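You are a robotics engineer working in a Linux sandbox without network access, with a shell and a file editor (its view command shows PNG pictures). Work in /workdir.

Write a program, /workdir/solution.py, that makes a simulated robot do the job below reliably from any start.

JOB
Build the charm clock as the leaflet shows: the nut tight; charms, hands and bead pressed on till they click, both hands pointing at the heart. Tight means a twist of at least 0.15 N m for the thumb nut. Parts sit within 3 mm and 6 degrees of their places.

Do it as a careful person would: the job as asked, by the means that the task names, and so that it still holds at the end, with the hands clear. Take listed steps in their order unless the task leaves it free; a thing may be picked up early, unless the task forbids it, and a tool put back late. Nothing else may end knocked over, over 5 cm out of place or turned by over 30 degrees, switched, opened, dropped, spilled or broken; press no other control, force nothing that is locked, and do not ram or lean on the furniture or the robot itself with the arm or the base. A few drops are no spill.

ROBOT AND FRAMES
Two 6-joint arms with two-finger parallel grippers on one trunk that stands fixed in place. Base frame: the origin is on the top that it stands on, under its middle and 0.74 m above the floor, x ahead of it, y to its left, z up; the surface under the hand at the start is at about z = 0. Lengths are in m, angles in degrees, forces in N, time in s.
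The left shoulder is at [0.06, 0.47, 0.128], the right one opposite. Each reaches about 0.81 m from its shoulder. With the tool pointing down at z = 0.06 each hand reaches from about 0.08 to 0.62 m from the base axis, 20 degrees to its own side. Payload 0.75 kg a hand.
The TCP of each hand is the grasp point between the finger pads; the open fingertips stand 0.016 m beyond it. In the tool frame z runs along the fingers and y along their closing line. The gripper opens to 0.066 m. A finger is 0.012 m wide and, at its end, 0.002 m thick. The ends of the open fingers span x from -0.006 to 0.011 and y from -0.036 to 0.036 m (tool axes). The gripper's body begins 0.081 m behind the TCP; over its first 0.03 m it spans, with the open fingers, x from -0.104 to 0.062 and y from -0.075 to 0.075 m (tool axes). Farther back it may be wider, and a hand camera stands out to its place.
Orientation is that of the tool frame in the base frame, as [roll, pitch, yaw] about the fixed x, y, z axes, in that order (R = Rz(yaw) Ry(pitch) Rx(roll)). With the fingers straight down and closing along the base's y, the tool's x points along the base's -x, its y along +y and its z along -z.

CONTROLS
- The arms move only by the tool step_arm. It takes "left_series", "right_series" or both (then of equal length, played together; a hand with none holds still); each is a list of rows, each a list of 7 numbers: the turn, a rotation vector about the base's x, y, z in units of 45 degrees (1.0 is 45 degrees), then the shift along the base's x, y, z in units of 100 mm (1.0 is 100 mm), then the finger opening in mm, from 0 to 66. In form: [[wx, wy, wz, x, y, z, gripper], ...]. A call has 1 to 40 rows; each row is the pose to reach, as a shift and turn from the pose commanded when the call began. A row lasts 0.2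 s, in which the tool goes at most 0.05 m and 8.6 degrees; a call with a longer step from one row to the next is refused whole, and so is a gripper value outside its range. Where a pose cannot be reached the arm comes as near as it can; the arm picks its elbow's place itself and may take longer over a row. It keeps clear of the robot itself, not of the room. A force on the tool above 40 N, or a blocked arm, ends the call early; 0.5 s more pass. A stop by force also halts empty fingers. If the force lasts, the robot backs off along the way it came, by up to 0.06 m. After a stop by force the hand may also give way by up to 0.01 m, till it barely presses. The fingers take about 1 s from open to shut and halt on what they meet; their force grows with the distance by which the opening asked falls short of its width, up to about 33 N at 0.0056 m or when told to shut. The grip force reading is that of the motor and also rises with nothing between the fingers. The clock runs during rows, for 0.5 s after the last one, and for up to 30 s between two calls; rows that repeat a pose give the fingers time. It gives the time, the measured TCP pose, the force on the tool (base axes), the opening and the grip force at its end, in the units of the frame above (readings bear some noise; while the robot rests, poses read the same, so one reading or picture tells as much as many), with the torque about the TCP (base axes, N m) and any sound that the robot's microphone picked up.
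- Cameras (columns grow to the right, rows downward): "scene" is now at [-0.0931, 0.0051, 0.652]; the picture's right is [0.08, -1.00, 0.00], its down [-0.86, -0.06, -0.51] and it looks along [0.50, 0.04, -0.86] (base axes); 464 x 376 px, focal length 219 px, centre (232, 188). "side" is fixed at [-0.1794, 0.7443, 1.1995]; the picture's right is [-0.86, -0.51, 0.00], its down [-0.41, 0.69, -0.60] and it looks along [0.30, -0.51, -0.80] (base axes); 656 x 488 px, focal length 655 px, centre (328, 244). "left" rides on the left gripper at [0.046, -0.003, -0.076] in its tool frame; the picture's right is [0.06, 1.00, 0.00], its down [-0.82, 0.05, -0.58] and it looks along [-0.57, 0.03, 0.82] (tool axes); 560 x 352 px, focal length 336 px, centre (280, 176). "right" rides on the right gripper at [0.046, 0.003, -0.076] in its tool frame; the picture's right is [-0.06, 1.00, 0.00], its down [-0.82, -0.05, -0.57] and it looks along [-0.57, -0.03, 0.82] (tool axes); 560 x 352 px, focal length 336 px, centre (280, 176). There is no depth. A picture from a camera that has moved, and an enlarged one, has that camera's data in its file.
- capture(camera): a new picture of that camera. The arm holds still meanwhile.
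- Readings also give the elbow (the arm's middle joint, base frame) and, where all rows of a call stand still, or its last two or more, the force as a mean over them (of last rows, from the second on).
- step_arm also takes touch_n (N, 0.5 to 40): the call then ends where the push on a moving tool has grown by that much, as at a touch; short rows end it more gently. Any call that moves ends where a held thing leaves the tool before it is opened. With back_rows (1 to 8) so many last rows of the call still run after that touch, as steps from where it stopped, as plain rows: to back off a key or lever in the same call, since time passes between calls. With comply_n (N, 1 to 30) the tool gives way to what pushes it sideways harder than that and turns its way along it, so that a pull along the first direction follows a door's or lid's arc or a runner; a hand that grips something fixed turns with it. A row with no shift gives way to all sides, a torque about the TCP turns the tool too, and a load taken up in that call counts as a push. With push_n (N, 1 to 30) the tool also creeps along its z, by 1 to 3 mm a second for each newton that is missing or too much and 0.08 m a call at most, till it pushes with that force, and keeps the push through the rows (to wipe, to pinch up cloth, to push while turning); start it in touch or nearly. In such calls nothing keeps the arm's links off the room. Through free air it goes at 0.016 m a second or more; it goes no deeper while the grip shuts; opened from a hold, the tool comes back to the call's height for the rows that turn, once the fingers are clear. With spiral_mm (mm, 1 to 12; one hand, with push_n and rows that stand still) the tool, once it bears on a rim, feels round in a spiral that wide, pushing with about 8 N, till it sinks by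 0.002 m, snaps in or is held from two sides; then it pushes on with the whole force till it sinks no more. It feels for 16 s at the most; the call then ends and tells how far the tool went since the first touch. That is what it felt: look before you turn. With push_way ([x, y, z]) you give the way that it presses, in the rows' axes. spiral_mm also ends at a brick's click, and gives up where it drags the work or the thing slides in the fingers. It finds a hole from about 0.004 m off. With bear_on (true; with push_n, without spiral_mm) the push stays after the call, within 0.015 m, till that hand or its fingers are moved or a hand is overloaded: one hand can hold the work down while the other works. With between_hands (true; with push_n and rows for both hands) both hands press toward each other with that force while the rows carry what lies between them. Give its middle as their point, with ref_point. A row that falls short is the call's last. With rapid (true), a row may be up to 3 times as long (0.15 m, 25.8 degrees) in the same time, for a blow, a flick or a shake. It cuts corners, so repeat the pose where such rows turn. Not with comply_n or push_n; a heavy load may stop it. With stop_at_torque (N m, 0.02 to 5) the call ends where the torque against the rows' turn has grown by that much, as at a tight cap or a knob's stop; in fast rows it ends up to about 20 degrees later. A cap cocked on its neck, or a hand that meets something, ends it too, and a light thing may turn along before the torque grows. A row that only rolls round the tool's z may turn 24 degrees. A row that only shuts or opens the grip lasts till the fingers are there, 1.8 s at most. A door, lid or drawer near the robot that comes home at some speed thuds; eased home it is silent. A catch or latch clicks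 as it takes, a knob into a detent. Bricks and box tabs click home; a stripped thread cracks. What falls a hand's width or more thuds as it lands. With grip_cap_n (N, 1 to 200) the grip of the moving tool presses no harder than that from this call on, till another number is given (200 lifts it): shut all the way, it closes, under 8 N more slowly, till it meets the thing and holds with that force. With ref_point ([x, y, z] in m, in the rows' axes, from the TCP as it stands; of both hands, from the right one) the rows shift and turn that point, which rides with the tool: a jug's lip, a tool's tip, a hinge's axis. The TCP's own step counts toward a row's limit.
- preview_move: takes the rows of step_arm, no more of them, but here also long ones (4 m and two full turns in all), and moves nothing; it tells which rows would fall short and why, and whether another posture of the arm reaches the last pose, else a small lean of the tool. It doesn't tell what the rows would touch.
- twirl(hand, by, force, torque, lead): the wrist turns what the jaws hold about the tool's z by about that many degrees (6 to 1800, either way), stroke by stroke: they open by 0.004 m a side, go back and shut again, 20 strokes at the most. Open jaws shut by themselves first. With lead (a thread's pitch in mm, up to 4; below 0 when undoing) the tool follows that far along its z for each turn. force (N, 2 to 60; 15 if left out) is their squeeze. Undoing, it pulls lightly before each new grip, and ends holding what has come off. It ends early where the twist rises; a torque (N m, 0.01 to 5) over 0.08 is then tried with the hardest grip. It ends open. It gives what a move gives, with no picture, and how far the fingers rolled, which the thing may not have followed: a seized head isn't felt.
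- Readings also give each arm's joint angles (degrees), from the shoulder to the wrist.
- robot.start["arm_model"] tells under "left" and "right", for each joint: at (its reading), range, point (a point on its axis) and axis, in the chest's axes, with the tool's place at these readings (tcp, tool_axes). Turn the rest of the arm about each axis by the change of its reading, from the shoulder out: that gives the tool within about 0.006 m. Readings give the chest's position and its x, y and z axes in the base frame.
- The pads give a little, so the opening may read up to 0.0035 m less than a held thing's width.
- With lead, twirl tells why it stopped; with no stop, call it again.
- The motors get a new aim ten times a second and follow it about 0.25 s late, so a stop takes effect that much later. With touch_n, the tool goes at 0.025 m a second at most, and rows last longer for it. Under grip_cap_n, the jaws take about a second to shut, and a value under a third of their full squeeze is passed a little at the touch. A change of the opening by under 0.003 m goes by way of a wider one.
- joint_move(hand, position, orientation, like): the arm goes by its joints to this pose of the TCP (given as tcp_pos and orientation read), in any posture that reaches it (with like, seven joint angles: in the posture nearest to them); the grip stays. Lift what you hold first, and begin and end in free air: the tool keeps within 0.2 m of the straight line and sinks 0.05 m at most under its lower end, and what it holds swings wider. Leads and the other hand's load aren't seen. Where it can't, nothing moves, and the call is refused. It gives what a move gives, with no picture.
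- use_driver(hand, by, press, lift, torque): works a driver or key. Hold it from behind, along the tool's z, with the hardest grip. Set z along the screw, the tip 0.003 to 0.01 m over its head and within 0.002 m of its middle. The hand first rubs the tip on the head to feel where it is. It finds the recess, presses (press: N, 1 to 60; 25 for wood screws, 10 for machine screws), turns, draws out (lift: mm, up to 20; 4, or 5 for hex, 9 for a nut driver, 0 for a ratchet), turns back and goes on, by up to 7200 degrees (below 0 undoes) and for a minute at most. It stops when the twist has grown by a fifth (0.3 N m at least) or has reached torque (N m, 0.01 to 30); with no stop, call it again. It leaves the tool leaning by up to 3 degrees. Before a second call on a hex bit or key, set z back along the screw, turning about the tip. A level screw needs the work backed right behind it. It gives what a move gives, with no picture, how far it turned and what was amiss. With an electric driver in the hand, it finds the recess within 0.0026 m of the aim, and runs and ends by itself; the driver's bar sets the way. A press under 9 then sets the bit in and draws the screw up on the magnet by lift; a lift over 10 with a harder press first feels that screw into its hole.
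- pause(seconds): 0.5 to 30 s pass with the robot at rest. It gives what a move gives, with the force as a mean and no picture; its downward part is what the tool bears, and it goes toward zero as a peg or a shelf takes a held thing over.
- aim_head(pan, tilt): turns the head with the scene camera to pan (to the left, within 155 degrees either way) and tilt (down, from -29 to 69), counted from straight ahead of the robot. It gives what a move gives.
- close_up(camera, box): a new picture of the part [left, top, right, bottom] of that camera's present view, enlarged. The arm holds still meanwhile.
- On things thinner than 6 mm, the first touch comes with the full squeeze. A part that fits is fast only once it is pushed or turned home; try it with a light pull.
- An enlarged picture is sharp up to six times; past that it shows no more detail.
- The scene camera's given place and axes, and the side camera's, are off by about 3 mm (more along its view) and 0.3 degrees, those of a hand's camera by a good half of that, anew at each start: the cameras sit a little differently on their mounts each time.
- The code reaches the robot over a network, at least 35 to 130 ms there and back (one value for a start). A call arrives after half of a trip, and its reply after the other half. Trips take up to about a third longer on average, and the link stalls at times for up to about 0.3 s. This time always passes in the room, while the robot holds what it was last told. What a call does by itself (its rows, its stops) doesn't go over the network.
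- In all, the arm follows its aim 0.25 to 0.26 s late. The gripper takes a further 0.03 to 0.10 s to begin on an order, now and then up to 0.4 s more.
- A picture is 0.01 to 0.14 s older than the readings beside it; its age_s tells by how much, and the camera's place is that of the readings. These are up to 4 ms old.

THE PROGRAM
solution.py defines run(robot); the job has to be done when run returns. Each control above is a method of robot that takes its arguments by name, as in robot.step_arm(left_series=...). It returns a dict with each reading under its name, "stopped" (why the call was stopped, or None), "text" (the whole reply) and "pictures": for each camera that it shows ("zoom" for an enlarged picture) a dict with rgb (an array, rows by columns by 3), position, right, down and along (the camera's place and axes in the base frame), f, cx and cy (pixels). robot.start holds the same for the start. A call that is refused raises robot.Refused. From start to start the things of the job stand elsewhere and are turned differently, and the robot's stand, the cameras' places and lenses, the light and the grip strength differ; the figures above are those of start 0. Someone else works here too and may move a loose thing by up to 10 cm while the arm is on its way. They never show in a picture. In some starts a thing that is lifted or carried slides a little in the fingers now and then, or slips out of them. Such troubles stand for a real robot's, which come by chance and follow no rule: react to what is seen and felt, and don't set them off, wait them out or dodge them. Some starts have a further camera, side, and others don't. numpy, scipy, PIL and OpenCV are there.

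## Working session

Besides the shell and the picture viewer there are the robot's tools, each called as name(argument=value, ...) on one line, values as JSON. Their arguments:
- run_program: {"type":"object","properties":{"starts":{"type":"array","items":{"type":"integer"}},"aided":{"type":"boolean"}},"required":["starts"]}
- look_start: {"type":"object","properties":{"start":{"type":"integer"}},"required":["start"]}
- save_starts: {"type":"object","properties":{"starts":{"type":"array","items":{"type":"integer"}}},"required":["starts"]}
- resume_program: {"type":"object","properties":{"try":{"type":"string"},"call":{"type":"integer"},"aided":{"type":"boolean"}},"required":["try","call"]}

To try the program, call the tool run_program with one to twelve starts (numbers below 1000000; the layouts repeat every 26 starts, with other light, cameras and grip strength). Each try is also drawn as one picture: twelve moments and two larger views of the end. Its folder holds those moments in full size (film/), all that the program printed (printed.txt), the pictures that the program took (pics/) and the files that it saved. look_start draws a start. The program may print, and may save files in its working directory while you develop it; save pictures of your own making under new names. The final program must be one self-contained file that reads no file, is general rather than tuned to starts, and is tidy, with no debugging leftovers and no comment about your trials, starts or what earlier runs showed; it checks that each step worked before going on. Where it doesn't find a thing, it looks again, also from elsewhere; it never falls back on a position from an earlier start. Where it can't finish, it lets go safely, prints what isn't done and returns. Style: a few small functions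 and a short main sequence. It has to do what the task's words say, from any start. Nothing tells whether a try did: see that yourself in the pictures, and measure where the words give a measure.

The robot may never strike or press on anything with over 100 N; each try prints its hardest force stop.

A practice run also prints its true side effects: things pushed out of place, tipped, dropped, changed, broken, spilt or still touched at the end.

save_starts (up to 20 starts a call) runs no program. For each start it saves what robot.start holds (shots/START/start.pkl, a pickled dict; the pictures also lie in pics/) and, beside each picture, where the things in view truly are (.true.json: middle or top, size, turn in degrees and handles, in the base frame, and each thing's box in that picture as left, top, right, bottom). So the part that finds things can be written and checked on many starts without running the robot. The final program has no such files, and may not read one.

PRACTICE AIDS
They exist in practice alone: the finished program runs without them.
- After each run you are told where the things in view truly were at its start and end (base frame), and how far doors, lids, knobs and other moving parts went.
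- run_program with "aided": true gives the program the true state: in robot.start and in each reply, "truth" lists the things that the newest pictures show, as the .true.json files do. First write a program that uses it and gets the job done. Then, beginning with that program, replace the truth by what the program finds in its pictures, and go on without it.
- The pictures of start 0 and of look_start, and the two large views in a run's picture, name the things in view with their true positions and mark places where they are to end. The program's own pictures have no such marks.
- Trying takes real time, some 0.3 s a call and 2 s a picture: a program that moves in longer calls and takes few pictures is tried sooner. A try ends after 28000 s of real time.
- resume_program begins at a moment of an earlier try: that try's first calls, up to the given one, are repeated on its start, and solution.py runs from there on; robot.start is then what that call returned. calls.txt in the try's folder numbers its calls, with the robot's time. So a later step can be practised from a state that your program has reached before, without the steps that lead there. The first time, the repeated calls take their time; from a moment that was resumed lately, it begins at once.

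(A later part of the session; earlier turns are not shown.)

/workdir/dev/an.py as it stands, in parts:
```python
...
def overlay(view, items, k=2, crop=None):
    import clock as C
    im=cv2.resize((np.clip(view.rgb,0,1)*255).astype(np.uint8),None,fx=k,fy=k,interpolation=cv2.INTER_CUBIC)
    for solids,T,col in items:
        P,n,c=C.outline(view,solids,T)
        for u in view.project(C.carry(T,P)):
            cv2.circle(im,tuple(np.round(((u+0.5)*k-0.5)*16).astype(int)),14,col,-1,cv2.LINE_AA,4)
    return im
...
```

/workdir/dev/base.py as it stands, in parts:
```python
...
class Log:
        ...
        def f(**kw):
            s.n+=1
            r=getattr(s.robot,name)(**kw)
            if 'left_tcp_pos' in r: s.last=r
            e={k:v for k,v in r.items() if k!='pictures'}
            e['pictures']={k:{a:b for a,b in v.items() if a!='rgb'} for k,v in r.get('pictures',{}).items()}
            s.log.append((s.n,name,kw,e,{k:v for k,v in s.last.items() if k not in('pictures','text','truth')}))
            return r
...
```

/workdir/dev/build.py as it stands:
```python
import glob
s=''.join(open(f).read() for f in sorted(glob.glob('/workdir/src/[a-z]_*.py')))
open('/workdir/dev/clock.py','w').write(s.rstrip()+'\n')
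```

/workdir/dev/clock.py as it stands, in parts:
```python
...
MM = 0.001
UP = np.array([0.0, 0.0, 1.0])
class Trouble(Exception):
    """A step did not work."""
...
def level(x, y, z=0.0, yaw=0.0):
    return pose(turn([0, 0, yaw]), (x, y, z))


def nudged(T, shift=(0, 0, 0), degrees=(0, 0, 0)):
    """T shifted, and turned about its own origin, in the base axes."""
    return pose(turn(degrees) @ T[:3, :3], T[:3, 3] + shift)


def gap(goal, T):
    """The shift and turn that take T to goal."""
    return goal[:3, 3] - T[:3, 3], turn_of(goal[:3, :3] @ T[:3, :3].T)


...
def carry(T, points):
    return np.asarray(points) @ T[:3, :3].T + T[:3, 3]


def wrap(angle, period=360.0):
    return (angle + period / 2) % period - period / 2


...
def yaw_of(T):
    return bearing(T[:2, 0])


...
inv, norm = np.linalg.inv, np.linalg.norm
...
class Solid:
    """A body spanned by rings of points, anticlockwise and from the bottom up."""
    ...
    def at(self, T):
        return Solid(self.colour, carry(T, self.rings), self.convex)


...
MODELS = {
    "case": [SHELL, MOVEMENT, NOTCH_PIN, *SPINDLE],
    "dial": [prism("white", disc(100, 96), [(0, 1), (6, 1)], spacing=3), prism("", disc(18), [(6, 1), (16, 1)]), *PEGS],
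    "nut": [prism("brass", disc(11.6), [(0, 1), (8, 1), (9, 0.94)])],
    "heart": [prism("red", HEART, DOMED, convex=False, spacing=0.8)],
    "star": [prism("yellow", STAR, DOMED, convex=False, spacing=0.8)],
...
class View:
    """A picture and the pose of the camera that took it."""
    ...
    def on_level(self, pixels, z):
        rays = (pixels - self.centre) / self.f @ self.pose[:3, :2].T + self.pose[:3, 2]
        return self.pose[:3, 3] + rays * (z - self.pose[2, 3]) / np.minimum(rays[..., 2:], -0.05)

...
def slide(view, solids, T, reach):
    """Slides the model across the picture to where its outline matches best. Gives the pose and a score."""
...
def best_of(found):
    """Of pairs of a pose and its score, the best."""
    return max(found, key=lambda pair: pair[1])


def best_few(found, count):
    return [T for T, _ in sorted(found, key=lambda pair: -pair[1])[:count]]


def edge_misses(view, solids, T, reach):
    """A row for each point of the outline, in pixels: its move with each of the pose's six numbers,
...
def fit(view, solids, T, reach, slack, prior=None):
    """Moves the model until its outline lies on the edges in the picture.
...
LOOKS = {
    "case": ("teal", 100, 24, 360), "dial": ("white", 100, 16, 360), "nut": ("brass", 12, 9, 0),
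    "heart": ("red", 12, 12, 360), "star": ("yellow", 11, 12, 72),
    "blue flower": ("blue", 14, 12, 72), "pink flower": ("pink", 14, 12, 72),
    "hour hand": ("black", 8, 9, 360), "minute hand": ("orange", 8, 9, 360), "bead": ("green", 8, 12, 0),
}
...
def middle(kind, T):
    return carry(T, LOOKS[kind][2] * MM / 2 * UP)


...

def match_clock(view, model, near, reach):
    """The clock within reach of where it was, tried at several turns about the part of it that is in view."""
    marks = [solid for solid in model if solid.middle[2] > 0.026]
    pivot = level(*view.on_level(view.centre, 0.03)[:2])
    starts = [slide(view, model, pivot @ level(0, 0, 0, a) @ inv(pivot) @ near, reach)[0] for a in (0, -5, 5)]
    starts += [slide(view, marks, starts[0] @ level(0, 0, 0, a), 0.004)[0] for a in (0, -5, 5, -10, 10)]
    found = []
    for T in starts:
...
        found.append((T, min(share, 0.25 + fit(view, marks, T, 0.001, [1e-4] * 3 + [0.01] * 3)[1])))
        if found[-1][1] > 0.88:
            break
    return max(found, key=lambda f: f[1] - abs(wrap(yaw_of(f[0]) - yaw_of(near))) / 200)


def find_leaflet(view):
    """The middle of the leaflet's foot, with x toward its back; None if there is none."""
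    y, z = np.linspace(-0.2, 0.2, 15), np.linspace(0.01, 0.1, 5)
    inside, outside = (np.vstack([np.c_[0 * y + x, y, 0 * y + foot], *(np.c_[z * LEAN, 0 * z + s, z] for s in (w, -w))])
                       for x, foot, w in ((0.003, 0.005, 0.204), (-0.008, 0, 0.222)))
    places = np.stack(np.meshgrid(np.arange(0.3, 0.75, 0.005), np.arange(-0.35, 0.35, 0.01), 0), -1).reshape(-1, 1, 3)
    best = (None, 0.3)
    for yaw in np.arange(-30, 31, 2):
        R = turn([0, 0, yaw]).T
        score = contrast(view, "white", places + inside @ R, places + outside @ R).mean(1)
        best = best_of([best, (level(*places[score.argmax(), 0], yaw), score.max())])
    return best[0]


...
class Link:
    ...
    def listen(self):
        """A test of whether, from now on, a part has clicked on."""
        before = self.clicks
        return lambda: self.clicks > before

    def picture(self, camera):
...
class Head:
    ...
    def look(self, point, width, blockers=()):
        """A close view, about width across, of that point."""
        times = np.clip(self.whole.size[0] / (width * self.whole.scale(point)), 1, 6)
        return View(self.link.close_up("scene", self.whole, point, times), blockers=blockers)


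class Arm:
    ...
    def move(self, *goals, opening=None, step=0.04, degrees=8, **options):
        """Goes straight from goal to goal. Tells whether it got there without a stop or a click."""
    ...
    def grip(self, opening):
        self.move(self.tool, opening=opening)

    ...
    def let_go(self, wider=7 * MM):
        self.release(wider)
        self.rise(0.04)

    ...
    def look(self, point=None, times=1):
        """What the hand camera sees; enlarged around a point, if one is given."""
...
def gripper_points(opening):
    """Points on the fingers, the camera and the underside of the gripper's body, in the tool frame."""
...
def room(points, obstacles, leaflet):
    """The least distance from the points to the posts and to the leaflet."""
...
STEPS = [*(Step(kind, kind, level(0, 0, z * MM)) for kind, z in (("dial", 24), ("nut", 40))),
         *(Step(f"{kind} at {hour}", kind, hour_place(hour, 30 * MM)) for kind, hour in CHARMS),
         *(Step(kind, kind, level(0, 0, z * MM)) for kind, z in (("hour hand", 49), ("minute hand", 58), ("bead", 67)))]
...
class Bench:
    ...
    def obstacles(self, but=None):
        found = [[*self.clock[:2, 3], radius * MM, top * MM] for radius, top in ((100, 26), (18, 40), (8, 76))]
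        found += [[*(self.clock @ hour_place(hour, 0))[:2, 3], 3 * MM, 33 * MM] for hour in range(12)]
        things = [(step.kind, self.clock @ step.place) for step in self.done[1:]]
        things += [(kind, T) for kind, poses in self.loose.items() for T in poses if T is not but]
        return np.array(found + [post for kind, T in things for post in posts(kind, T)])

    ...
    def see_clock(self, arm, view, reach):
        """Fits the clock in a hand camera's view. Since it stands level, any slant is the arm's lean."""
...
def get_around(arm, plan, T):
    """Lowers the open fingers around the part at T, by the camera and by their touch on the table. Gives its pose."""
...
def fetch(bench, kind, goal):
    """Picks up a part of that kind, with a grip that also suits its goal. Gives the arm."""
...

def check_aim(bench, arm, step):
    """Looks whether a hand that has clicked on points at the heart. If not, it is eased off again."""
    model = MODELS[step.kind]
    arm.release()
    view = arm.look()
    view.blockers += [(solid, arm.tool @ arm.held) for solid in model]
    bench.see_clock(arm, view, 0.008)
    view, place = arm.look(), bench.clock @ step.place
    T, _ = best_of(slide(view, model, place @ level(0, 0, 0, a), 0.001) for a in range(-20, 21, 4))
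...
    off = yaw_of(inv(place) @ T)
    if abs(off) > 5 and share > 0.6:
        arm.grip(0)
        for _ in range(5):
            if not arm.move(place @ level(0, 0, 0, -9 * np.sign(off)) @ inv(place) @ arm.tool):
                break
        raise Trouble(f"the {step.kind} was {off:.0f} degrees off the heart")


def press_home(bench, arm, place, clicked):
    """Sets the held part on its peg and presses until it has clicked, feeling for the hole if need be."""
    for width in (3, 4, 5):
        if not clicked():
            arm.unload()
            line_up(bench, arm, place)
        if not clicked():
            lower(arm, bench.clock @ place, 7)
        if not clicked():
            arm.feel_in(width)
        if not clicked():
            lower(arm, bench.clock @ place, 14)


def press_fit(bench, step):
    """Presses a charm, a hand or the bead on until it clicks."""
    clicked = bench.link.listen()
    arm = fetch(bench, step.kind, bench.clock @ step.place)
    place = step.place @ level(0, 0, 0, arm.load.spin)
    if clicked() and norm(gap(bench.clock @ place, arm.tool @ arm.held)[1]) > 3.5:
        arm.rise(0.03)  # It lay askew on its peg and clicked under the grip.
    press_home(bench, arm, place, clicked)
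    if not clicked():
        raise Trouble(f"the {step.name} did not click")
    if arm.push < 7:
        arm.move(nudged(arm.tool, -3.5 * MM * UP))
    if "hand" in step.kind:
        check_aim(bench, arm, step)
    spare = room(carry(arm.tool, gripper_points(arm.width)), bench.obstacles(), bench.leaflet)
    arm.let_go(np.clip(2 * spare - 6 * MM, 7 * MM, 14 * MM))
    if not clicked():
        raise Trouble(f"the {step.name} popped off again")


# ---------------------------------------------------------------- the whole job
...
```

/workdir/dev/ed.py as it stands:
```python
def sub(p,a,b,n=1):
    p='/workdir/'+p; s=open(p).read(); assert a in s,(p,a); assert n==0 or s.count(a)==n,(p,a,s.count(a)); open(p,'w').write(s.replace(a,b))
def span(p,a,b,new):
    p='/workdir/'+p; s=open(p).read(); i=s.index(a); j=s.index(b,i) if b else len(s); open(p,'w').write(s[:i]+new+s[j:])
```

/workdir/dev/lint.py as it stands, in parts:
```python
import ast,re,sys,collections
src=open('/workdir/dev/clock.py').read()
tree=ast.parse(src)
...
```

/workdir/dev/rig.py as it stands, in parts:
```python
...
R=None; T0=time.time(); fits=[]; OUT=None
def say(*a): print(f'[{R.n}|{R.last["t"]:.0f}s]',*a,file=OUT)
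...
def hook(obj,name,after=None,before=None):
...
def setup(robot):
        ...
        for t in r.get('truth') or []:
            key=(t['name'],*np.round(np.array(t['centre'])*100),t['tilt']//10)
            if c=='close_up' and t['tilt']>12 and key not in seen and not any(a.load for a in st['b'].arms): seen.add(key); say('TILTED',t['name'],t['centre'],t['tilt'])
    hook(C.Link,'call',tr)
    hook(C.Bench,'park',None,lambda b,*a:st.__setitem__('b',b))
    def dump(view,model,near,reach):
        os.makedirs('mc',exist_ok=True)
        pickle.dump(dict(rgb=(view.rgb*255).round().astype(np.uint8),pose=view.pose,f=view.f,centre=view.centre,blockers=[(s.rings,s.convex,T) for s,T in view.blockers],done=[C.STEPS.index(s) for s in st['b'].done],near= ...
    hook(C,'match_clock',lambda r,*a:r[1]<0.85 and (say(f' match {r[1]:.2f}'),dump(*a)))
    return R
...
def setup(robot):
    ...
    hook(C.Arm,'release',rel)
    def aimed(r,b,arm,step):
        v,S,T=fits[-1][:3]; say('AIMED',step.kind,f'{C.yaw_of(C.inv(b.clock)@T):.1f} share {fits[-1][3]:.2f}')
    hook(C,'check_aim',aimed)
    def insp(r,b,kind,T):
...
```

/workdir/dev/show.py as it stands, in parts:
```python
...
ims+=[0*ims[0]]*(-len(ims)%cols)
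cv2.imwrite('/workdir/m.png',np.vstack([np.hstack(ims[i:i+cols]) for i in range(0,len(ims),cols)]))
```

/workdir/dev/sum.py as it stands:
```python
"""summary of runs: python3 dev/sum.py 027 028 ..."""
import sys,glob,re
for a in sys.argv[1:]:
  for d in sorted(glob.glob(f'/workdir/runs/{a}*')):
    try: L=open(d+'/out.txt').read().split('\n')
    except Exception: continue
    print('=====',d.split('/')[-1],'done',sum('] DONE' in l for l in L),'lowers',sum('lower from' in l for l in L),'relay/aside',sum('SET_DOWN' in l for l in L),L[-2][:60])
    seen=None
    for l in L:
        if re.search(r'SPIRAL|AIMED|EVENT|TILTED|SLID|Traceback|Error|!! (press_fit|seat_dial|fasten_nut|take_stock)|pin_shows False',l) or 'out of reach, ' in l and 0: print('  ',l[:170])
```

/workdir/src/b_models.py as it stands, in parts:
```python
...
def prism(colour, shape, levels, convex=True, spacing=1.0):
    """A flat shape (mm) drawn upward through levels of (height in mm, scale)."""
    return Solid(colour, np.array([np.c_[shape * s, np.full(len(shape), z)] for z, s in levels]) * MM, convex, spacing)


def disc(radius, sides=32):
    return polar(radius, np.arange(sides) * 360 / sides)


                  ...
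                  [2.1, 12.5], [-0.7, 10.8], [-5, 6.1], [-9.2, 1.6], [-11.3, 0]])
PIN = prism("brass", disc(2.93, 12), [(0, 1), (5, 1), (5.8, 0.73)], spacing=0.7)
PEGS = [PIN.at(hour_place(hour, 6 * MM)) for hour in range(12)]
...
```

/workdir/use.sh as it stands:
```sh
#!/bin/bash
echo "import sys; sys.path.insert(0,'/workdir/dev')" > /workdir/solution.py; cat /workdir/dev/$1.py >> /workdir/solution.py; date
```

```bash
cd /workdir && cat dev/final.py | head -40; python3 dev/final.py 048; awk '/STEP heart/,/STEP star at 3/' runs/048_start315/out.txt | grep -v preview | cut -c1-150 | tail -22
```

```text
"""end state from the truth in aided logs"""
import sys,glob,pickle,numpy as np
def wrap(a,p): return (a+p/2)%p-p/2
for a in sys.argv[1:]:
  for d in sorted(glob.glob(f'/workdir/runs/{a}*')):
    try: L=pickle.load(open(d+'/log.pkl','rb'))
    except Exception: continue
    for e in L[::-1]:
        T=e[3].get('truth') or []
        if len(T)>8 and any(t['name']=='clock case' for t in T): break
    else: continue
    c=next(t for t in T if t['name']=='clock case'); out=[]
    for t in T:
        if 'charm' in t['name'] or 'hand' in t['name'] or 'dial' in t['name']:
            p=72 if t['name'][:4] in('star','flow') else 360
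            out.append(f"{t['name'][:2]}{wrap(t['yaw']-c['yaw'],p):+.0f}")
    print(d.split('/')[-1],e[0],'/',L[-1][0],' '.join(out))
048_start312 684 / 684 cl+0 fl+0 st+0 fl+1 he+0 fl+0 fl+0 st+1 fl+1 fl+1 st+0 fl+0 fl+1 ho-1
048_start314 816 / 816 cl-1 fl-1 st-1 fl-1 he-1 fl-1 fl-1 st+0 fl+0 fl+0 st+0 fl+0 fl+0 ho+0
048_start315 604 / 604 cl+0 fl+0 st+0 fl+0 he+4 fl+0 fl+0 st-1 fl+0 fl+0 st-1 fl-1 fl-1 ho-2
048_start316 779 / 779 cl+0 fl+1 st+1 fl+1 he+1 fl+1 fl+2 st+2 fl+1 fl+1 st+0 fl+2 fl+1 ho+0
048_start317 727 / 727 cl-1 fl-1 st-1 fl+0 he+0 fl+0 fl+0 st+0 fl+0 fl-1 st-1 fl+1 fl-1 ho-1
048_start318 775 / 775 cl+0 fl-24 st-24 fl-18 he+31 fl-33 fl-21 st-34 fl+11 fl-17 st-21 fl-8 fl+26 ho+118
048_start320 896 / 896 cl+0 fl+0 st-1 fl+2 he+43 fl+0 fl+0 st+0 fl-1 fl+0 st+1 fl+0 fl+0 ho+1
048_start321 610 / 610 cl-1 fl-2 st-2 fl-1 he-1 fl-1 fl-1 st-2 fl-1 fl-2 st-1 fl-2 fl-1 ho-1
048_start322 627 / 627 cl+0 fl+0 st+0 fl+0 he+0 fl+0 fl+0 st+0 fl+1 fl+0 st-1 fl+0 fl+1 ho+0
048_start324 653 / 653 cl-1 fl-1 st-1 fl+0 he+0 fl-1 fl-1 st-1 fl-1 fl-1 st+0 fl+0 fl-1 ho-1
048_start332 620 / 620 cl+1 fl+1 st+2 fl+0 he+1 fl+1 fl+0 st+1 fl+2 fl+1 st+1 fl+2 fl+2 ho+1
048_start334 645 / 645 cl+0 fl+0 st-1 fl+0 he-1 fl+0 fl+0 st+0 fl-1 fl+0 st-1 fl+0 fl-2 ho-1
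[225|241s]    r cmd[0.0 0.0 0.0]0° got[ 0.2  0.1 -0.3] z22.0 F[-1.0 -0.5  4.3] Tz-0.01 w24.9 
[226|242s]    r cmd[2.4 1.4 4.0]0° got[-1.2 -0.3  0.9] z22.9 F[ 0.1 -0.3 -1.5] Tz0.02 w24.9 
[227|248s]    r cmd[102.9 387.6  73.8]159° got[107.3 386.1  69.2] z92.1 F[-0.9 -4.0 -0.5] Tz0.03 w24.9 
[228|248s]  held heart [ 0.4  0.3 18.6] d [ 0.1  0.3 -0.1] [-0.2 -0.4 -0.2] share 0.82 
[228|248s]  clock [212.9 -27.1   0.5] y9.6 t0.0 d [ 2.2 -3.2  1.9] lean [ 1.3 -3.0  0.0] share 0.89
[229|249s]    r cmd[ -2.0  -2.0 -27.5]2° got[ -1.4   0.3 -22.5] z69.2 F[-0.1  0.6  1.5] Tz-0.02 w24.9 
[230|250s]    r cmd[-0.6 -2.2 -7.2]0° got[-0.6 -1.5 -7.3] z61.9 F[0.0 1.7 0.7] Tz-0.03 w24.9 
[231|250s]  held heart [ 0.1  0.3 18.9] d [-0.3 -0.0  0.4] [-0.2 -0.0  0.4] share 0.95 
[231|250s]  follow [213.6 -27.6   0.2] y9.7 t0.0 d [ 0.8 -0.5 -0.2] share 0.92
[231|250s]  lower from [  0.5  -1.1 -13.1] [-0.4  0.1  0.5]
[232|251s]    r cmd[ 0.3 -0.6 -3.5]0° got[-0.7 -0.5 -3.1] z58.7 F[0.2 0.7 1.4] Tz-0.01 w25.1 
[233|252s]    r cmd[ 0.7 -0.4 -3.5]0° got[-0.1  0.0 -3.9] z54.8 F[0.3 0.1 1.2] Tz-0.01 w25.1 
[234|253s]    r cmd[ 0.7 -0.4 -3.5]0° got[ 0.4  0.6 -0.5] z54.3 F[-0.8 -0.1  6.2] Tz-0.06 w25.1 
[235|253s]    r cmd[ 0.0  0.0 -3.5]0° got[ 2.0 -1.4 -3.1] z51.2 F[0.4 1.0 1.2] Tz-0.02 w25.1 
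[236|254s]    r cmd[-0.7  0.1 -3.5]0° got[ 0.0  0.2 -2.3] z48.9 F[ 0.0 -0.8 12.8] Tz-0.05 w25.0 snap
[236|254s]  lowered to [-1.2  0.0 -0.2] [-0.5  0.7  0.4] F13
[237|255s]    r cmd[0.0 0.0 5.1]0° got[0.0 0.0 0.0] z48.9 F[ 0.1 -0.2  5.7] Tz-0.03 w25.0 
[238|256s]    r cmd[0.0 0.0 0.0]0° got[-0.7 -0.4 -0.8] z48.1 F[0.4 1.0 0.9] Tz0.03 w33.0 
[238|256s]  release roll 121.2
[239|257s]    r cmd[ 0.0  0.0 40.0]0° got[-1.4 -3.5 22.3] z70.4 F[ 0.3  0.4 -1.2] Tz0.06 w33.0 
[239|257s] DONE heart at 12
[239|257s] STEP star at 3 real 375s
```

```bash
cd /workdir && python3 dev/sum.py 048 | cut -c1-150 | grep -v "AIMED\|SPIRAL snap"
```

```text
===== 048_start312 done 17 lowers 18 relay/aside 1 [684|717s] END real 966s
   [206|232s] !! press_fit the heart is not where it was
   [557|583s] !! press_fit the hour hand has turned between the fingers
   [669|703s]  held bead [ 1.6 -0.2 19.6] d [-1.4 -0.2  2.3] [ 0.1 -0.4 -0.0] share 1.00 SLID
===== 048_start314 done 17 lowers 20 relay/aside 2 [816|780s] END real 1034s
   [596|529s] EVENT None stopped in row 10 (right hand): the held thing left the tool; the commanded pose is now the measured one
   [596|529s] !! press_fit the pink flower slipped out
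   [601|536s] TILTED flower charm [0.06, -0.254, 0.006] 180
   [646|601s] TILTED flower charm [0.205, -0.14, 0.012] 90
   [808|773s] SPIRAL None  it sank and bears again, or is held from two sides; the com
===== 048_start315 done 17 lowers 17 relay/aside 0 [604|629s] END real 823s
   [557|583s]  held minute hand [ 4.0  0.0 18.6] d [ 0.1  0.0 -0.4] [1.4 0.3 7.9] share 0.97 SLID
===== 048_start316 done 17 lowers 22 relay/aside 0 [779|822s] END real 1113s
   [265|294s] !! press_fit the star is not where it was
   [368|409s] SPIRAL None  it sank and bears again, or is held from two sides; the com
   [398|444s] SPIRAL None  it sank and bears again, or is held from two sides; the com
   [416|459s] EVENT pop None
   [417|461s] !! press_fit the blue flower at 4 popped off again
   [489|533s] SPIRAL None  it sank and bears again, or is held from two sides; the com
   [492|535s] EVENT pop None
   [494|537s] !! press_fit the blue flower at 7 popped off again
   [635|679s] !! press_fit the pink flower is not where it was
   [693|742s]  held hour hand [ 1.3  0.3 19.3] d [-2.0  0.3  0.7] [ 0.2 -0.3 10.0] share 0.97 SLID
   [764|808s]  held bead [ 1.7 -0.2 22.4] d [-2.1 -0.2  3.2] [ 0.0 -0.9 -0.0] share 1.00 SLID
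===== 048_start317 done 17 lowers 18 relay/aside 1 [727|706s] END real 942s
   [493|469s] EVENT pop None
   [493|469s] !! press_fit the blue flower at 10 popped off again
===== 048_start318 done 2 lowers 2 relay/aside 0 [775|672s] END real 1063s
   [301|253s] !! press_fit the heart is not where it was
   [355|305s] !! press_fit no loose heart was found
   [408|349s] !! press_fit no loose heart was found
   [461|395s] !! press_fit no loose heart was found
   [513|441s] !! press_fit no loose heart was found
   [565|487s] !! press_fit no loose heart was found
   [618|532s] !! press_fit no loose heart was found
   [671|579s] !! press_fit no loose heart was found
   [723|625s] !! press_fit no loose heart was found
   [775|672s] !! press_fit no loose heart was found
===== 048_start320 done 18 lowers 26 relay/aside 3 [896|980s] END real 1284s
   [23|22s] EVENT None stopped in row 10 (left hand): the held thing left the tool; the commanded pose is now the measured one
   [23|22s] !! seat_dial the dial slipped out
   [281|292s] EVENT None stopped in row 10 (left hand): the held thing left the tool; the commanded pose is now the measured one
   [281|292s] !! press_fit the heart slipped out
   [459|487s] SPIRAL pop it sank and bears again, or is held from two sides; the comm
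   [475|518s] SPIRAL None 
   [478|520s] EVENT pop None
   [490|542s] SPIRAL pop it sank and bears again, or is held from two sides; the comm
   [491|543s] !! press_fit the blue flower at 1 did not click
   [492|544s] EVENT pop None
   [639|716s] EVENT pop None
   [873|958s]  held bead [ 1.7 -0.3 25.5] d [-2.7 -0.3  6.5] [ 0.1  0.5 -0.0] share 1.00 SLID
===== 048_start321 done 17 lowers 17 relay/aside 0 [610|663s] END real 848s
===== 048_start322 done 17 lowers 17 relay/aside 0 [627|678s] END real 889s
   [15|14s] !! seat_dial the dial is not where it was
===== 048_start324 done 17 lowers 17 relay/aside 0 [653|704s] END real 924s
   [388|417s] !! press_fit the blue flower is not where it was
===== 048_start332 done 17 lowers 17 relay/aside 0 [620|663s] END real 903s
   [422|460s]  held pink flower [ 0.1 -1.2 18.6] d [-3.0 -0.3  0.1] [ 0.1 -0.2  2.3] share 0.92 SLID
   [503|536s]  held pink flower [-0.7  1.0 20.2] d [-4.9  0.1  1.5] [-2.3 -0.5 -7.4] share 0.99 SLID
===== 048_start334 done 17 lowers 17 relay/aside 0 [645|656s] END real 883s
   [329|355s]  held blue flower [ 6.8  1.1 18.4] d [3.0 0.2 0.2] [-0.1 -0.0  3.0] share 0.93 SLID
   [444|467s] EVENT pop None
   [444|467s] !! press_fit the pink flower at 5 popped off again
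```

```bash
cd /workdir && for a in 316:416 316:492 317:493 320:639 334:444; do s=${a%:*}; n=${a#*:}; echo "== $a"; awk -F'[[|]' -v n=$n '$2>=n-5 && $2<=n' runs/048_start$s/out.txt | grep -v "EVENT\|!!\|TAKE" | cut -c1-135; done
```

```text
== 316:416
[411|455s]    r cmd[ 0.2 -0.2 -3.5]0° got[ 0.3  0.1 -3.4] z53.2 F[1.4 0.7 1.4] Tz0.00 w26.5 
[412|455s]    r cmd[-0.0 -0.2 -3.5]0° got[-1.1 -0.6 -2.9] z50.3 F[0.1 0.3 0.7] Tz-0.01 w26.5 
[413|456s]    r cmd[ 0.6  0.1 -3.5]0° got[ 0.0 -0.2 -2.7] z47.6 F[-0.5 -0.9  4.3] Tz0.00 w26.5 snap
[413|456s]  lowered to [ 1.1  0.4 -0.5] [-0.9  0.7  0.8] F4
[414|457s]    r cmd[ 0.0  0.0 -3.5]0° got[-0.2 -0.2 -0.5] z47.1 F[-2.5 -3.8 10.6] Tz-0.01 w26.5 
[415|458s]    r cmd[0.0 0.0 4.2]0° got[0.0 0.0 0.0] z47.1 F[-3.4 -3.9  9.1] Tz-0.01 w26.5 
[416|459s]    r cmd[0.0 0.0 0.0]0° got[0.1 0.1 0.2] z47.3 F[-1.2 -1.0  0.7] Tz-0.02 w33.4 pop
[416|459s]  release roll 91.2
== 316:492
[487|528s]    r cmd[ 0.1 -0.6 -3.5]0° got[-0.5  0.4 -3.3] z49.5 F[-0.3 -0.6  3.6] Tz0.00 w26.6 
[488|528s]    r cmd[ 0.4 -0.8 -3.5]0° got[-0.1 -0.3 -1.0] z48.5 F[-0.6 -1.6 12.4] Tz-0.05 w26.6 
[488|528s]  lowered to [ 0.7 -1.0  1.0] [-0.3  0.3  0.5] F12
[489|533s] SPIRAL None  it sank and bears again, or is held from two sides; the com
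[489|533s]  lower from [ 0.6 -1.8  0.8] [-0.5  0.2  0.5]
[490|534s]    r cmd[ 0.4 -1.1 -3.5]0° got[ 0.0  0.0 -0.1] z48.6 F[ 0.1 -0.2  8.5] Tz-0.03 w26.6 
[491|534s]    r cmd[ 0.0  0.0 -3.5]0° got[0.0 0.0 0.0] z48.6 F[-1.2 -3.6 11.3] Tz-0.03 w26.6 snap
[491|534s]  lowered to [ 0.6 -1.8  0.9] [-0.8  0.3  0.5] F11
[492|535s]    r cmd[0.0 0.0 4.5]0° got[0.0 0.0 0.1] z48.7 F[0.2 0.2 4.0] Tz0.02 w26.6 pop
== 317:493
[488|464s]    r cmd[-0.1 -0.2 -3.5]0° got[ 0.0  0.1 -1.8] z52.4 F[0.2 0.9 1.6] Tz-0.01 w26.2 
[489|465s]    r cmd[-0.1 -0.3 -3.5]0° got[ 0.1  0.0 -2.7] z49.7 F[1.4 3.2 4.7] Tz-0.03 w26.2 snap
[489|465s]  lowered to [-0.3 -0.4  0.8] [-0.1  0.3 -0.3] F5
[490|466s]    r cmd[ 0.0  0.0 -3.5]0° got[ 0.0  0.1 -0.1] z49.6 F[-1.2  0.4 11.6] Tz-0.05 w26.2 
[491|467s]    r cmd[0.0 0.0 4.6]0° got[0.0 0.0 0.0] z49.6 F[0.3 0.1 5.4] Tz0.01 w26.2 
[492|468s]    r cmd[0.0 0.0 0.0]0° got[-0.1 -0.2 -0.4] z49.2 F[-1.3 -0.8  1.0] Tz0.04 w33.4 
[492|468s]  release roll -57.3
[493|469s]    r cmd[ 0.0  0.0 40.0]0° got[ 0.5 -3.4 21.8] z71.0 F[-1.3 -0.4 -0.8] Tz0.04 w33.4 pop
== 320:639
[634|712s]  held blue flower [ 3.0  0.8 16.7] d [-0.0  0.1  0.0] [ 0.1 -0.0  0.9] share 0.93 
[634|712s]  follow [380.5  56.2   2.7] y113.4 t0.0 d [0.7 1.3 0.1] share 0.98
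[634|712s]  lower from [ -0.4   0.7 -12.9] [-0.2  0.2  0.9]
[635|713s]    r cmd[-0.2  0.4 -3.5]0° got[-1.2  0.3 -4.8] z57.5 F[-0.2 -1.2  1.1] Tz0.02 w26.6 
[636|714s]    r cmd[ 0.5  0.2 -3.5]0° got[ 0.2  0.6 -3.1] z54.4 F[0.4 0.5 1.2] Tz0.02 w26.6 
[637|715s]    r cmd[ 0.4 -0.2 -3.5]0° got[ 0.1  0.5 -3.5] z50.9 F[0.9 0.0 2.3] Tz-0.01 w26.6 
[638|716s]    r cmd[ 0.3 -0.5 -3.5]0° got[-0.3 -0.2 -2.0] z48.9 F[-1.3  0.2  1.9] Tz-0.01 w26.6 snap
[638|716s]  lowered to [ 0.8 -0.6  0.5] [-0.2  0.1  0.9] F2
[639|716s]    r cmd[ 0.0  0.0 -3.5]0° got[ 0.2  0.4 -0.3] z48.6 F[-0.5 -0.6 11.8] Tz0.00 w26.6 pop
== 334:444
[439|462s]    r cmd[ 0.4 -0.1 -3.5]0° got[ 0.8 -0.6 -2.6] z50.9 F[-0.3  0.7  1.2] Tz-0.03 w26.1 
[440|463s]    r cmd[-0.1  0.2 -3.5]0° got[ 0.1  0.4 -3.0] z47.9 F[0.2 0.5 2.8] Tz0.01 w26.1 
[441|464s]    r cmd[-0.2  0.0 -3.5]0° got[ 0.3  0.0 -0.9] z47.0 F[-1.8 -2.7 15.0] Tz-0.04 w26.1 snap
[441|464s]  lowered to [-0.6  0.0 -0.2] [-0.3  0.2 -0.4] F15
[442|465s]    r cmd[0.0 0.0 6.0]0° got[-0.1  0.0  0.0] z47.0 F[0.8 0.6 1.4] Tz-0.03 w26.1 
[443|466s]    r cmd[0.0 0.0 0.0]0° got[-0.3  0.1 -0.1] z46.9 F[0.4 0.8 0.9] Tz0.04 w33.2 
[443|466s]  release roll 56.8
[444|467s]    r cmd[ 0.0  0.0 40.0]0° got[-1.3 -3.8 28.7] z75.6 F[ 0.2  0.6 -1.8] Tz-0.02 w33.2 pop
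```

```bash
cd /workdir && cp dev/clock.py dev/clock_old.py && cat > /tmp/e1.py <<'E'
import sys,re,glob; sys.path.insert(0,'/workdir/dev')
from ed import *
A,B,Cv,D,E_,F,G,H,I=['src/'+n+'.py' for n in 'a_geometry b_models c_vision d_finding e_robot f_planning g_bench h_steps i_main'.split()]
span(D,'def match_clock','def find_leaflet','''def agreement(view, solids, T):
    """The share of the solids' outline that lies on edges. It is middling where little of them is in view."""
    offsets, clear, spread = edge_misses(view, solids, T, 0.0003)[:, 6:9].T
    return (np.sum((clear > 0.3) & (np.abs(offsets) < 2.5 * spread)) + 5) / (len(clear) + 10)


def match_clock(view, model, near, reach):
    """The clock within reach of where it was. Only its marks, the things off its middle, tell how it is turned."""
    marks = [solid for solid in model if norm(solid.middle[:2]) > 0.02]
    pivot, found = level(*view.on_level(view.centre, 0.03)[:2]), []

    def starts():
        for a in (0, -5, 5):
            yield slide(view, model, pivot @ level(0, 0, 0, a) @ inv(pivot) @ near, reach)[0]
        centred = max(found, key=lambda f: f[2])[0]
        centred = nudged(centred, degrees=wrap(yaw_of(near) - yaw_of(centred)) * UP)
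        yield from best_few((slide(view, marks, centred @ level(0, 0, 0, a), 0.003) for a in range(-12, 13, 3)), 3)

    for T in starts():
        T = fit(view, model, T, 0.002 + reach / 6, [0.01, 0.01, 0.005, 100 * reach, 100 * reach, 3])[0]
        T, share = fit(view, model, T, 0.002, [0.003, 0.003, 0.003, 1, 1, 1.5])
        found.append((T, min(share, 0.2 + agreement(view, marks, T)), share))
        if found[-1][1] > 0.88:
            break
    return max(found, key=lambda f: f[1] - abs(wrap(yaw_of(f[0]) - yaw_of(near))) / 200)[:2]


''')
sub(E_,'''        """A test of whether, from now on, a part has clicked on."""
        before = self.clicks
        return lambda: self.clicks > before
''','''        """A test of whether, from now on, a part has clicked on. It objects once an earlier one has popped off."""
        before = self.clicks

        def clicked():
            if self.clicks < before:
                raise Trouble("another part popped off")
            return self.clicks > before

        return clicked
''')
span(H,'def check_aim','def press_home','''def twist_off(arm, plan, T, way):
    """Grips the part that has clicked on at T, and twists it that way round until it comes loose."""
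    T = get_around(arm, plan, T)
    arm.grip(0)
    for _ in range(6):
        if not arm.move(nudged(T, 2 * MM * UP, 9 * way * UP) @ inv(T) @ arm.tool):
            arm.load = plan
            arm.held = arm.taken = inv(plan.grip)
            return


def check_aim(bench, arm, plan, place, aim):
    """Looks how a part is turned that was let go at about that aim from its place. If askew, it is taken off again."""
    model, view = MODELS[plan.kind], arm.look()
    view.blockers += [(solid, bench.clock @ place @ level(0, 0, 0, aim)) for solid in model]
    bench.see_clock(arm, view, 0.008)
    view, seat = arm.look(), bench.clock @ place
    T, _ = best_of(slide(view, model, seat @ level(0, 0, 0, aim + a), 0.001) for a in range(-20, 21, 4))
    T, share = fit(view, model, T, 0.002, [0.001, 0.001, 0.0002, 0.1, 0.1, 5])
    off = yaw_of(inv(seat) @ T)
    if abs(off) > 5 and share > 0.6:
        twist_off(arm, plan, T, -np.sign(off))
        raise Trouble(f"the {plan.kind} was {off:.0f} degrees askew")


''')
span(H,'def press_fit',None,'''def press_fit(bench, step):
    """Presses a charm, a hand or the bead on until it clicks."""
    clicked = bench.link.listen()
    arm = fetch(bench, step.kind, bench.clock @ step.place)
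    plan, place = arm.load, step.place @ level(0, 0, 0, arm.load.spin)
    press_home(bench, arm, place, clicked)
    if not clicked():
        raise Trouble(f"the {step.name} did not click")
    if arm.push < 7:
        arm.move(nudged(arm.tool, -3.5 * MM * UP))
    aim = yaw_of(inv(bench.clock @ place) @ arm.tool @ arm.held)
    spare = room(carry(arm.tool, gripper_points(arm.width)), bench.obstacles(), bench.leaflet)
    arm.let_go(np.clip(2 * spare - 6 * MM, 7 * MM, 14 * MM))
    if not clicked():
        raise Trouble(f"the {step.name} popped off again")
    if step.kind != "bead":
        check_aim(bench, arm, plan, place, aim)


''')
sub('dev/rig.py','''    def aimed(r,b,arm,step):
        v,S,T=fits[-1][:3]; say('AIMED',step.kind,f'{C.yaw_of(C.inv(b.clock)@T):.1f} share {fits[-1][3]:.2f}')
''','''    def aimed(r,b,arm,plan,place,aim):
        v,S,T=fits[-1][:3]; ts=R.log[-1][3].get('truth') or []
        c=[t['yaw'] for t in ts if t['name'] in('clock case','clock dial')][:1]
        tt=[round(C.wrap(t['yaw']-c[0],C.LOOKS[plan.kind][3])) for t in ts if c and np.linalg.norm(np.array(t['centre'][:2])-T[:2,3])<0.03 and t['name'].split()[0] in plan.kind]
        say('AIMED',plan.kind,f'{C.yaw_of(C.inv(b.clock@place)@T):.1f} share {fits[-1][3]:.2f} aim {aim:.1f} true',tt)
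''')
sub('dev/rig.py','''lambda r,*a:r[1]<0.85 and (say(f' match {r[1]:.2f}'),dump(*a)))''','''lambda r,*a:(r[1]<0.85 and say(f' match {r[1]:.2f}'),dump(*a,r)))''')
sub('dev/rig.py','def dump(view,model,near,reach):','def dump(view,model,near,reach,r):')
sub('dev/rig.py','near=near,reach=reach)','near=near,reach=reach,result=r)')
E
python3 /tmp/e1.py; python3 dev/build.py; python3 dev/lint.py
cat > dev/mt.py <<'E'
"""match_clock offline: old against new"""
import sys,glob,pickle,time,numpy as np,cv2
sys.path.insert(0,'/workdir/dev')
import clock as C, clock_old as O
def load(p):
    d=pickle.load(open(p,'rb'))
    v=C.View.__new__(C.View); v.rgb=d['rgb'].astype(np.float32)/255; v.pose=d['pose']; v.f=d['f']; v.centre=d['centre']; v.size=np.array(v.rgb.shape[1::-1]); v.maps={}; v.mask=None
    v.blockers=[(C.Solid('',r,cv,50),T) for r,cv,T in d['blockers']]
    model=[C.SHELL,C.NOTCH_PIN,*C.SPINDLE,*(s.at(C.STEPS[i].place) for i in d['done'] for s in C.MODELS[C.STEPS[i].kind])]
    return v,model,d
if __name__=='__main__':
  for p in sorted(sum((glob.glob(f'/workdir/runs/{a}*/mc/*.pkl') for a in sys.argv[1:]),[])):
    v,m,d=load(p); out=[]
    for M in (O,C):
        t=time.time(); T,s=M.match_clock(v,m,d['near'],d['reach'])
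        if s<0.7: T,s=M.match_clock(v,m,d['near'],0.03)
        out.append(f"{np.round(C.gap(T,d['near'])[0]*1000).astype(int)} dy{C.wrap(C.yaw_of(T)-C.yaw_of(d['near'])):+5.1f} s{s:.2f} {time.time()-t:.1f}s".ljust(38))
    print(p[14:],len(d['done']),*out)
E
python3 dev/mt.py 034 036 040 046 048
```

```text
0 long lines []
triple blanks 0
034_start55/mc/0287.pkl 3 [0 0 0] dy +0.0 s0.92 0.3s             [0 0 0] dy +0.0 s0.92 0.1s            
036_start163/mc/0402.pkl 9 [ 9  3 25] dy -6.0 s0.57 4.2s          [ 7  1 18] dy -3.4 s0.97 1.0s         
036_start163/mc/0957.pkl 6 [-4 -7 12] dy +8.0 s0.46 4.7s          [-8  2 19] dy +1.2 s0.70 2.3s         
036_start163/mc/0977.pkl 6 [-12  -9   9] dy -8.5 s0.50 3.7s       [-9 -6 16] dy -7.5 s0.65 2.1s         
036_start163/mc/1016.pkl 5 [-4 -2  4] dy +0.7 s0.81 1.8s          [-4 -2  4] dy +0.7 s0.81 1.0s         
036_start163/mc/1236.pkl 11 [-1 15 21] dy +4.7 s0.49 4.9s          [-2  9 26] dy -0.1 s0.99 1.0s         
036_start180/mc/0763.pkl 6 [-1  7  6] dy +2.1 s0.83 1.8s          [-1  7  6] dy +2.1 s0.79 1.0s         
036_start180/mc/0846.pkl 9 [ 2 -1 -2] dy -1.1 s0.77 2.2s          [ 2 -1 -2] dy -1.1 s0.77 1.2s         
036_start180/mc/0964.pkl 13 [1 4 2] dy +0.0 s0.83 2.6s             [1 4 2] dy +0.0 s0.83 1.5s            
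040_start0/mc/0336.pkl 2 [-2  2  7] dy -0.3 s0.81 1.5s          [-2  2  7] dy -0.3 s0.81 0.8s         
046_start261/mc/0598.pkl 9 [  8 -15   4] dy +6.3 s0.79 2.7s       [  8 -16   4] dy +5.3 s0.94 1.4s      
046_start278/mc/0261.pkl 5 [-4  2 -5] dy -1.4 s0.82 2.1s          [-4  2 -5] dy -1.3 s0.82 1.0s         
046_start278/mc/0795.pkl 16 [ 0 -1 -3] dy +0.4 s0.81 3.2s          [ 0 -1 -3] dy +0.5 s0.81 1.8s         
048_start320/mc/0451.pkl 6 [ 15 -10  -3] dy +8.4 s0.83 1.8s       [ 15 -10  -3] dy -0.9 s0.99 0.7s      
048_start320/mc/0466.pkl 6 [0 0 0] dy -9.4 s0.82 1.7s             [0 0 0] dy -9.4 s0.68 2.0s            
048_start320/mc/0600.pkl 7 [-6 -5 -1] dy +1.1 s0.76 2.1s          [-6 -5 -1] dy +1.1 s0.76 1.2s         
048_start320/mc/0771.pkl 13 [17 -1  9] dy +0.0 s0.83 2.9s          [17 -1  9] dy +0.0 s0.83 1.8s         
048_start324/mc/0506.pkl 12 [ 4 -2  2] dy +0.7 s0.86 2.5s          [ 4 -2  2] dy +0.7 s0.86 1.4s         
048_start332/mc/0215.pkl 2 [2 3 2] dy -3.2 s0.79 1.5s             [2 3 2] dy -3.2 s0.79 0.9s            
```

```bash
cd /workdir && cat > dev/mv.py <<'E'
import sys; sys.path.insert(0,'/workdir/dev')
from mt import *
from an import overlay
ims=[]
for p in sys.argv[1:]:
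    v,m,d=load(glob.glob(f'/workdir/runs/{p.split(":")[0]}/mc/*{p.split(":")[1]}.pkl')[0])
    T,s=C.match_clock(v,m,d['near'],d['reach'])
    if s<0.7: T,s=C.match_clock(v,m,d['near'],0.03)
    im=overlay(v,[(m,T,(255,0,0))],k=1.15); cv2.putText(im,f'{p} {s:.2f}',(4,20),0,0.6,(255,0,255),2); ims.append(im[...,::-1])
while len(ims)%3: ims.append(0*ims[0])
cv2.imwrite('/workdir/m.png',np.vstack([np.hstack(ims[i:i+3]) for i in range(0,len(ims),3)]))
E
python3 dev/mv.py 048_start320:466 048_start320:600 048_start320:771 048_start324:506 048_start332:215 046_start278:261
```

```text
(no output)
```

View /workdir/m.png

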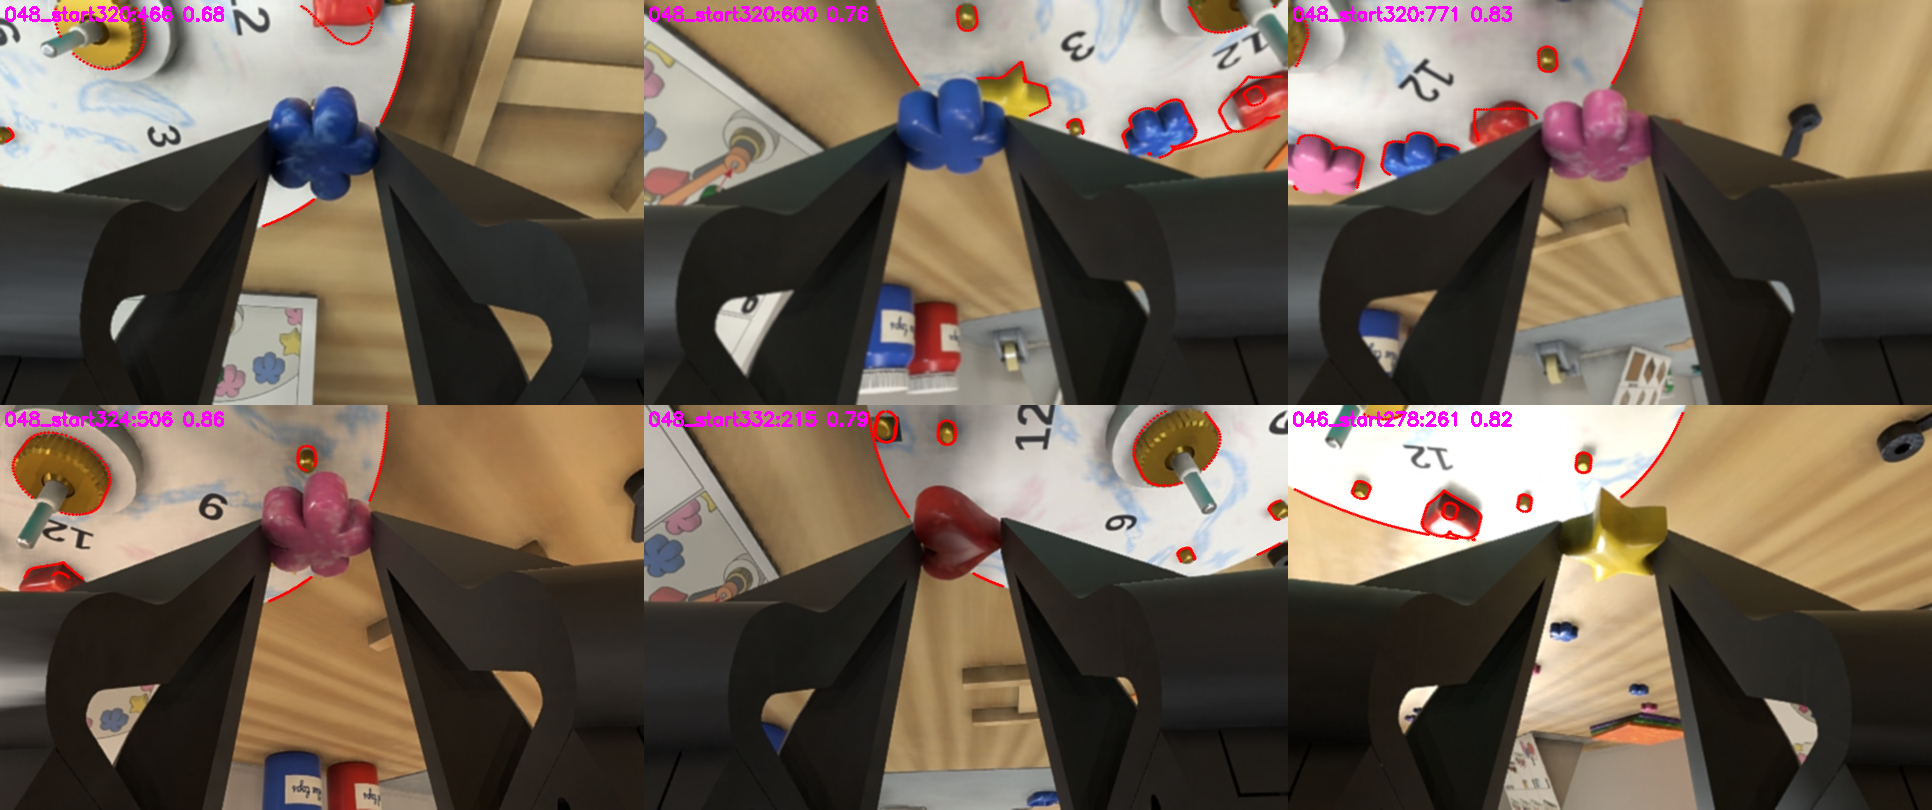

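```bash
cd /workdir && python3 - <<'E'
import sys; sys.path.insert(0,'/workdir/dev')
from ed import *
sub('src/b_models.py','PIN = prism("brass", disc(2.93, 12), [(0, 1), (5, 1)','PIN = prism("brass", disc(2.93, 12), [(-0.1, 1), (5, 1)')
E
python3 dev/build.py; python3 dev/mt.py 046 048 | cut -c1-30,68-; cat > dev/t12.py <<'E'
from rig import *
@guarded
def run(robot):
    C.STEPS[:]=[C.STEPS[i] for i in (0,1,2,3,6,10,14,15,16)]
    rng=np.random.default_rng(int(abs(robot.start['left_tcp_pos'][0])*1e4))
    off={'heart':rng.choice([8,20,35]),'star':rng.choice([8,20]),'blue flower':rng.choice([8,25]),'pink flower':0,'hour hand':10,'minute hand':8}
    f=C.press_home
    def g(bench,arm,place,clicked):
        o=off.pop(arm.load.kind,0)*rng.choice([-1,1]); say('ASKEW',arm.load.kind,o)
        return f(bench,arm,place@C.level(0,0,0,o),clicked)
    C.press_home=g
    hook(C,'twist_off',lambda r,arm,*a:say('TWISTED',bool(arm.load)),lambda arm,plan,T,w:say('TWIST',plan.kind))
    C.run(robot)
E
./use.sh t12
```

```text
046_start261/mc/0598.pkl 9 [    8 -16   4] dy +5.3 s0.94 0.8s      
046_start278/mc/0261.pkl 5 [-4-4  2 -5] dy -1.4 s0.89 0.2s         
046_start278/mc/0795.pkl 16 [ [ 0 -1 -3] dy +0.5 s0.81 1.8s         
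048_start320/mc/0451.pkl 6 [ 1 15 -10  -3] dy -0.9 s0.99 0.7s      
048_start320/mc/0466.pkl 6 [0 0 0 0] dy -9.5 s0.65 2.0s            
048_start320/mc/0600.pkl 7 [-6-6 -5  0] dy +1.0 s0.83 1.2s         
048_start320/mc/0771.pkl 13 [1[17 -1  9] dy +0.0 s0.83 1.5s         
048_start324/mc/0506.pkl 12 [ [ 4 -2  2] dy +0.5 s0.89 0.4s         
048_start332/mc/0215.pkl 2 [2 2 3 2] dy -3.2 s0.78 0.8s            
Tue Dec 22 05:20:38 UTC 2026
```

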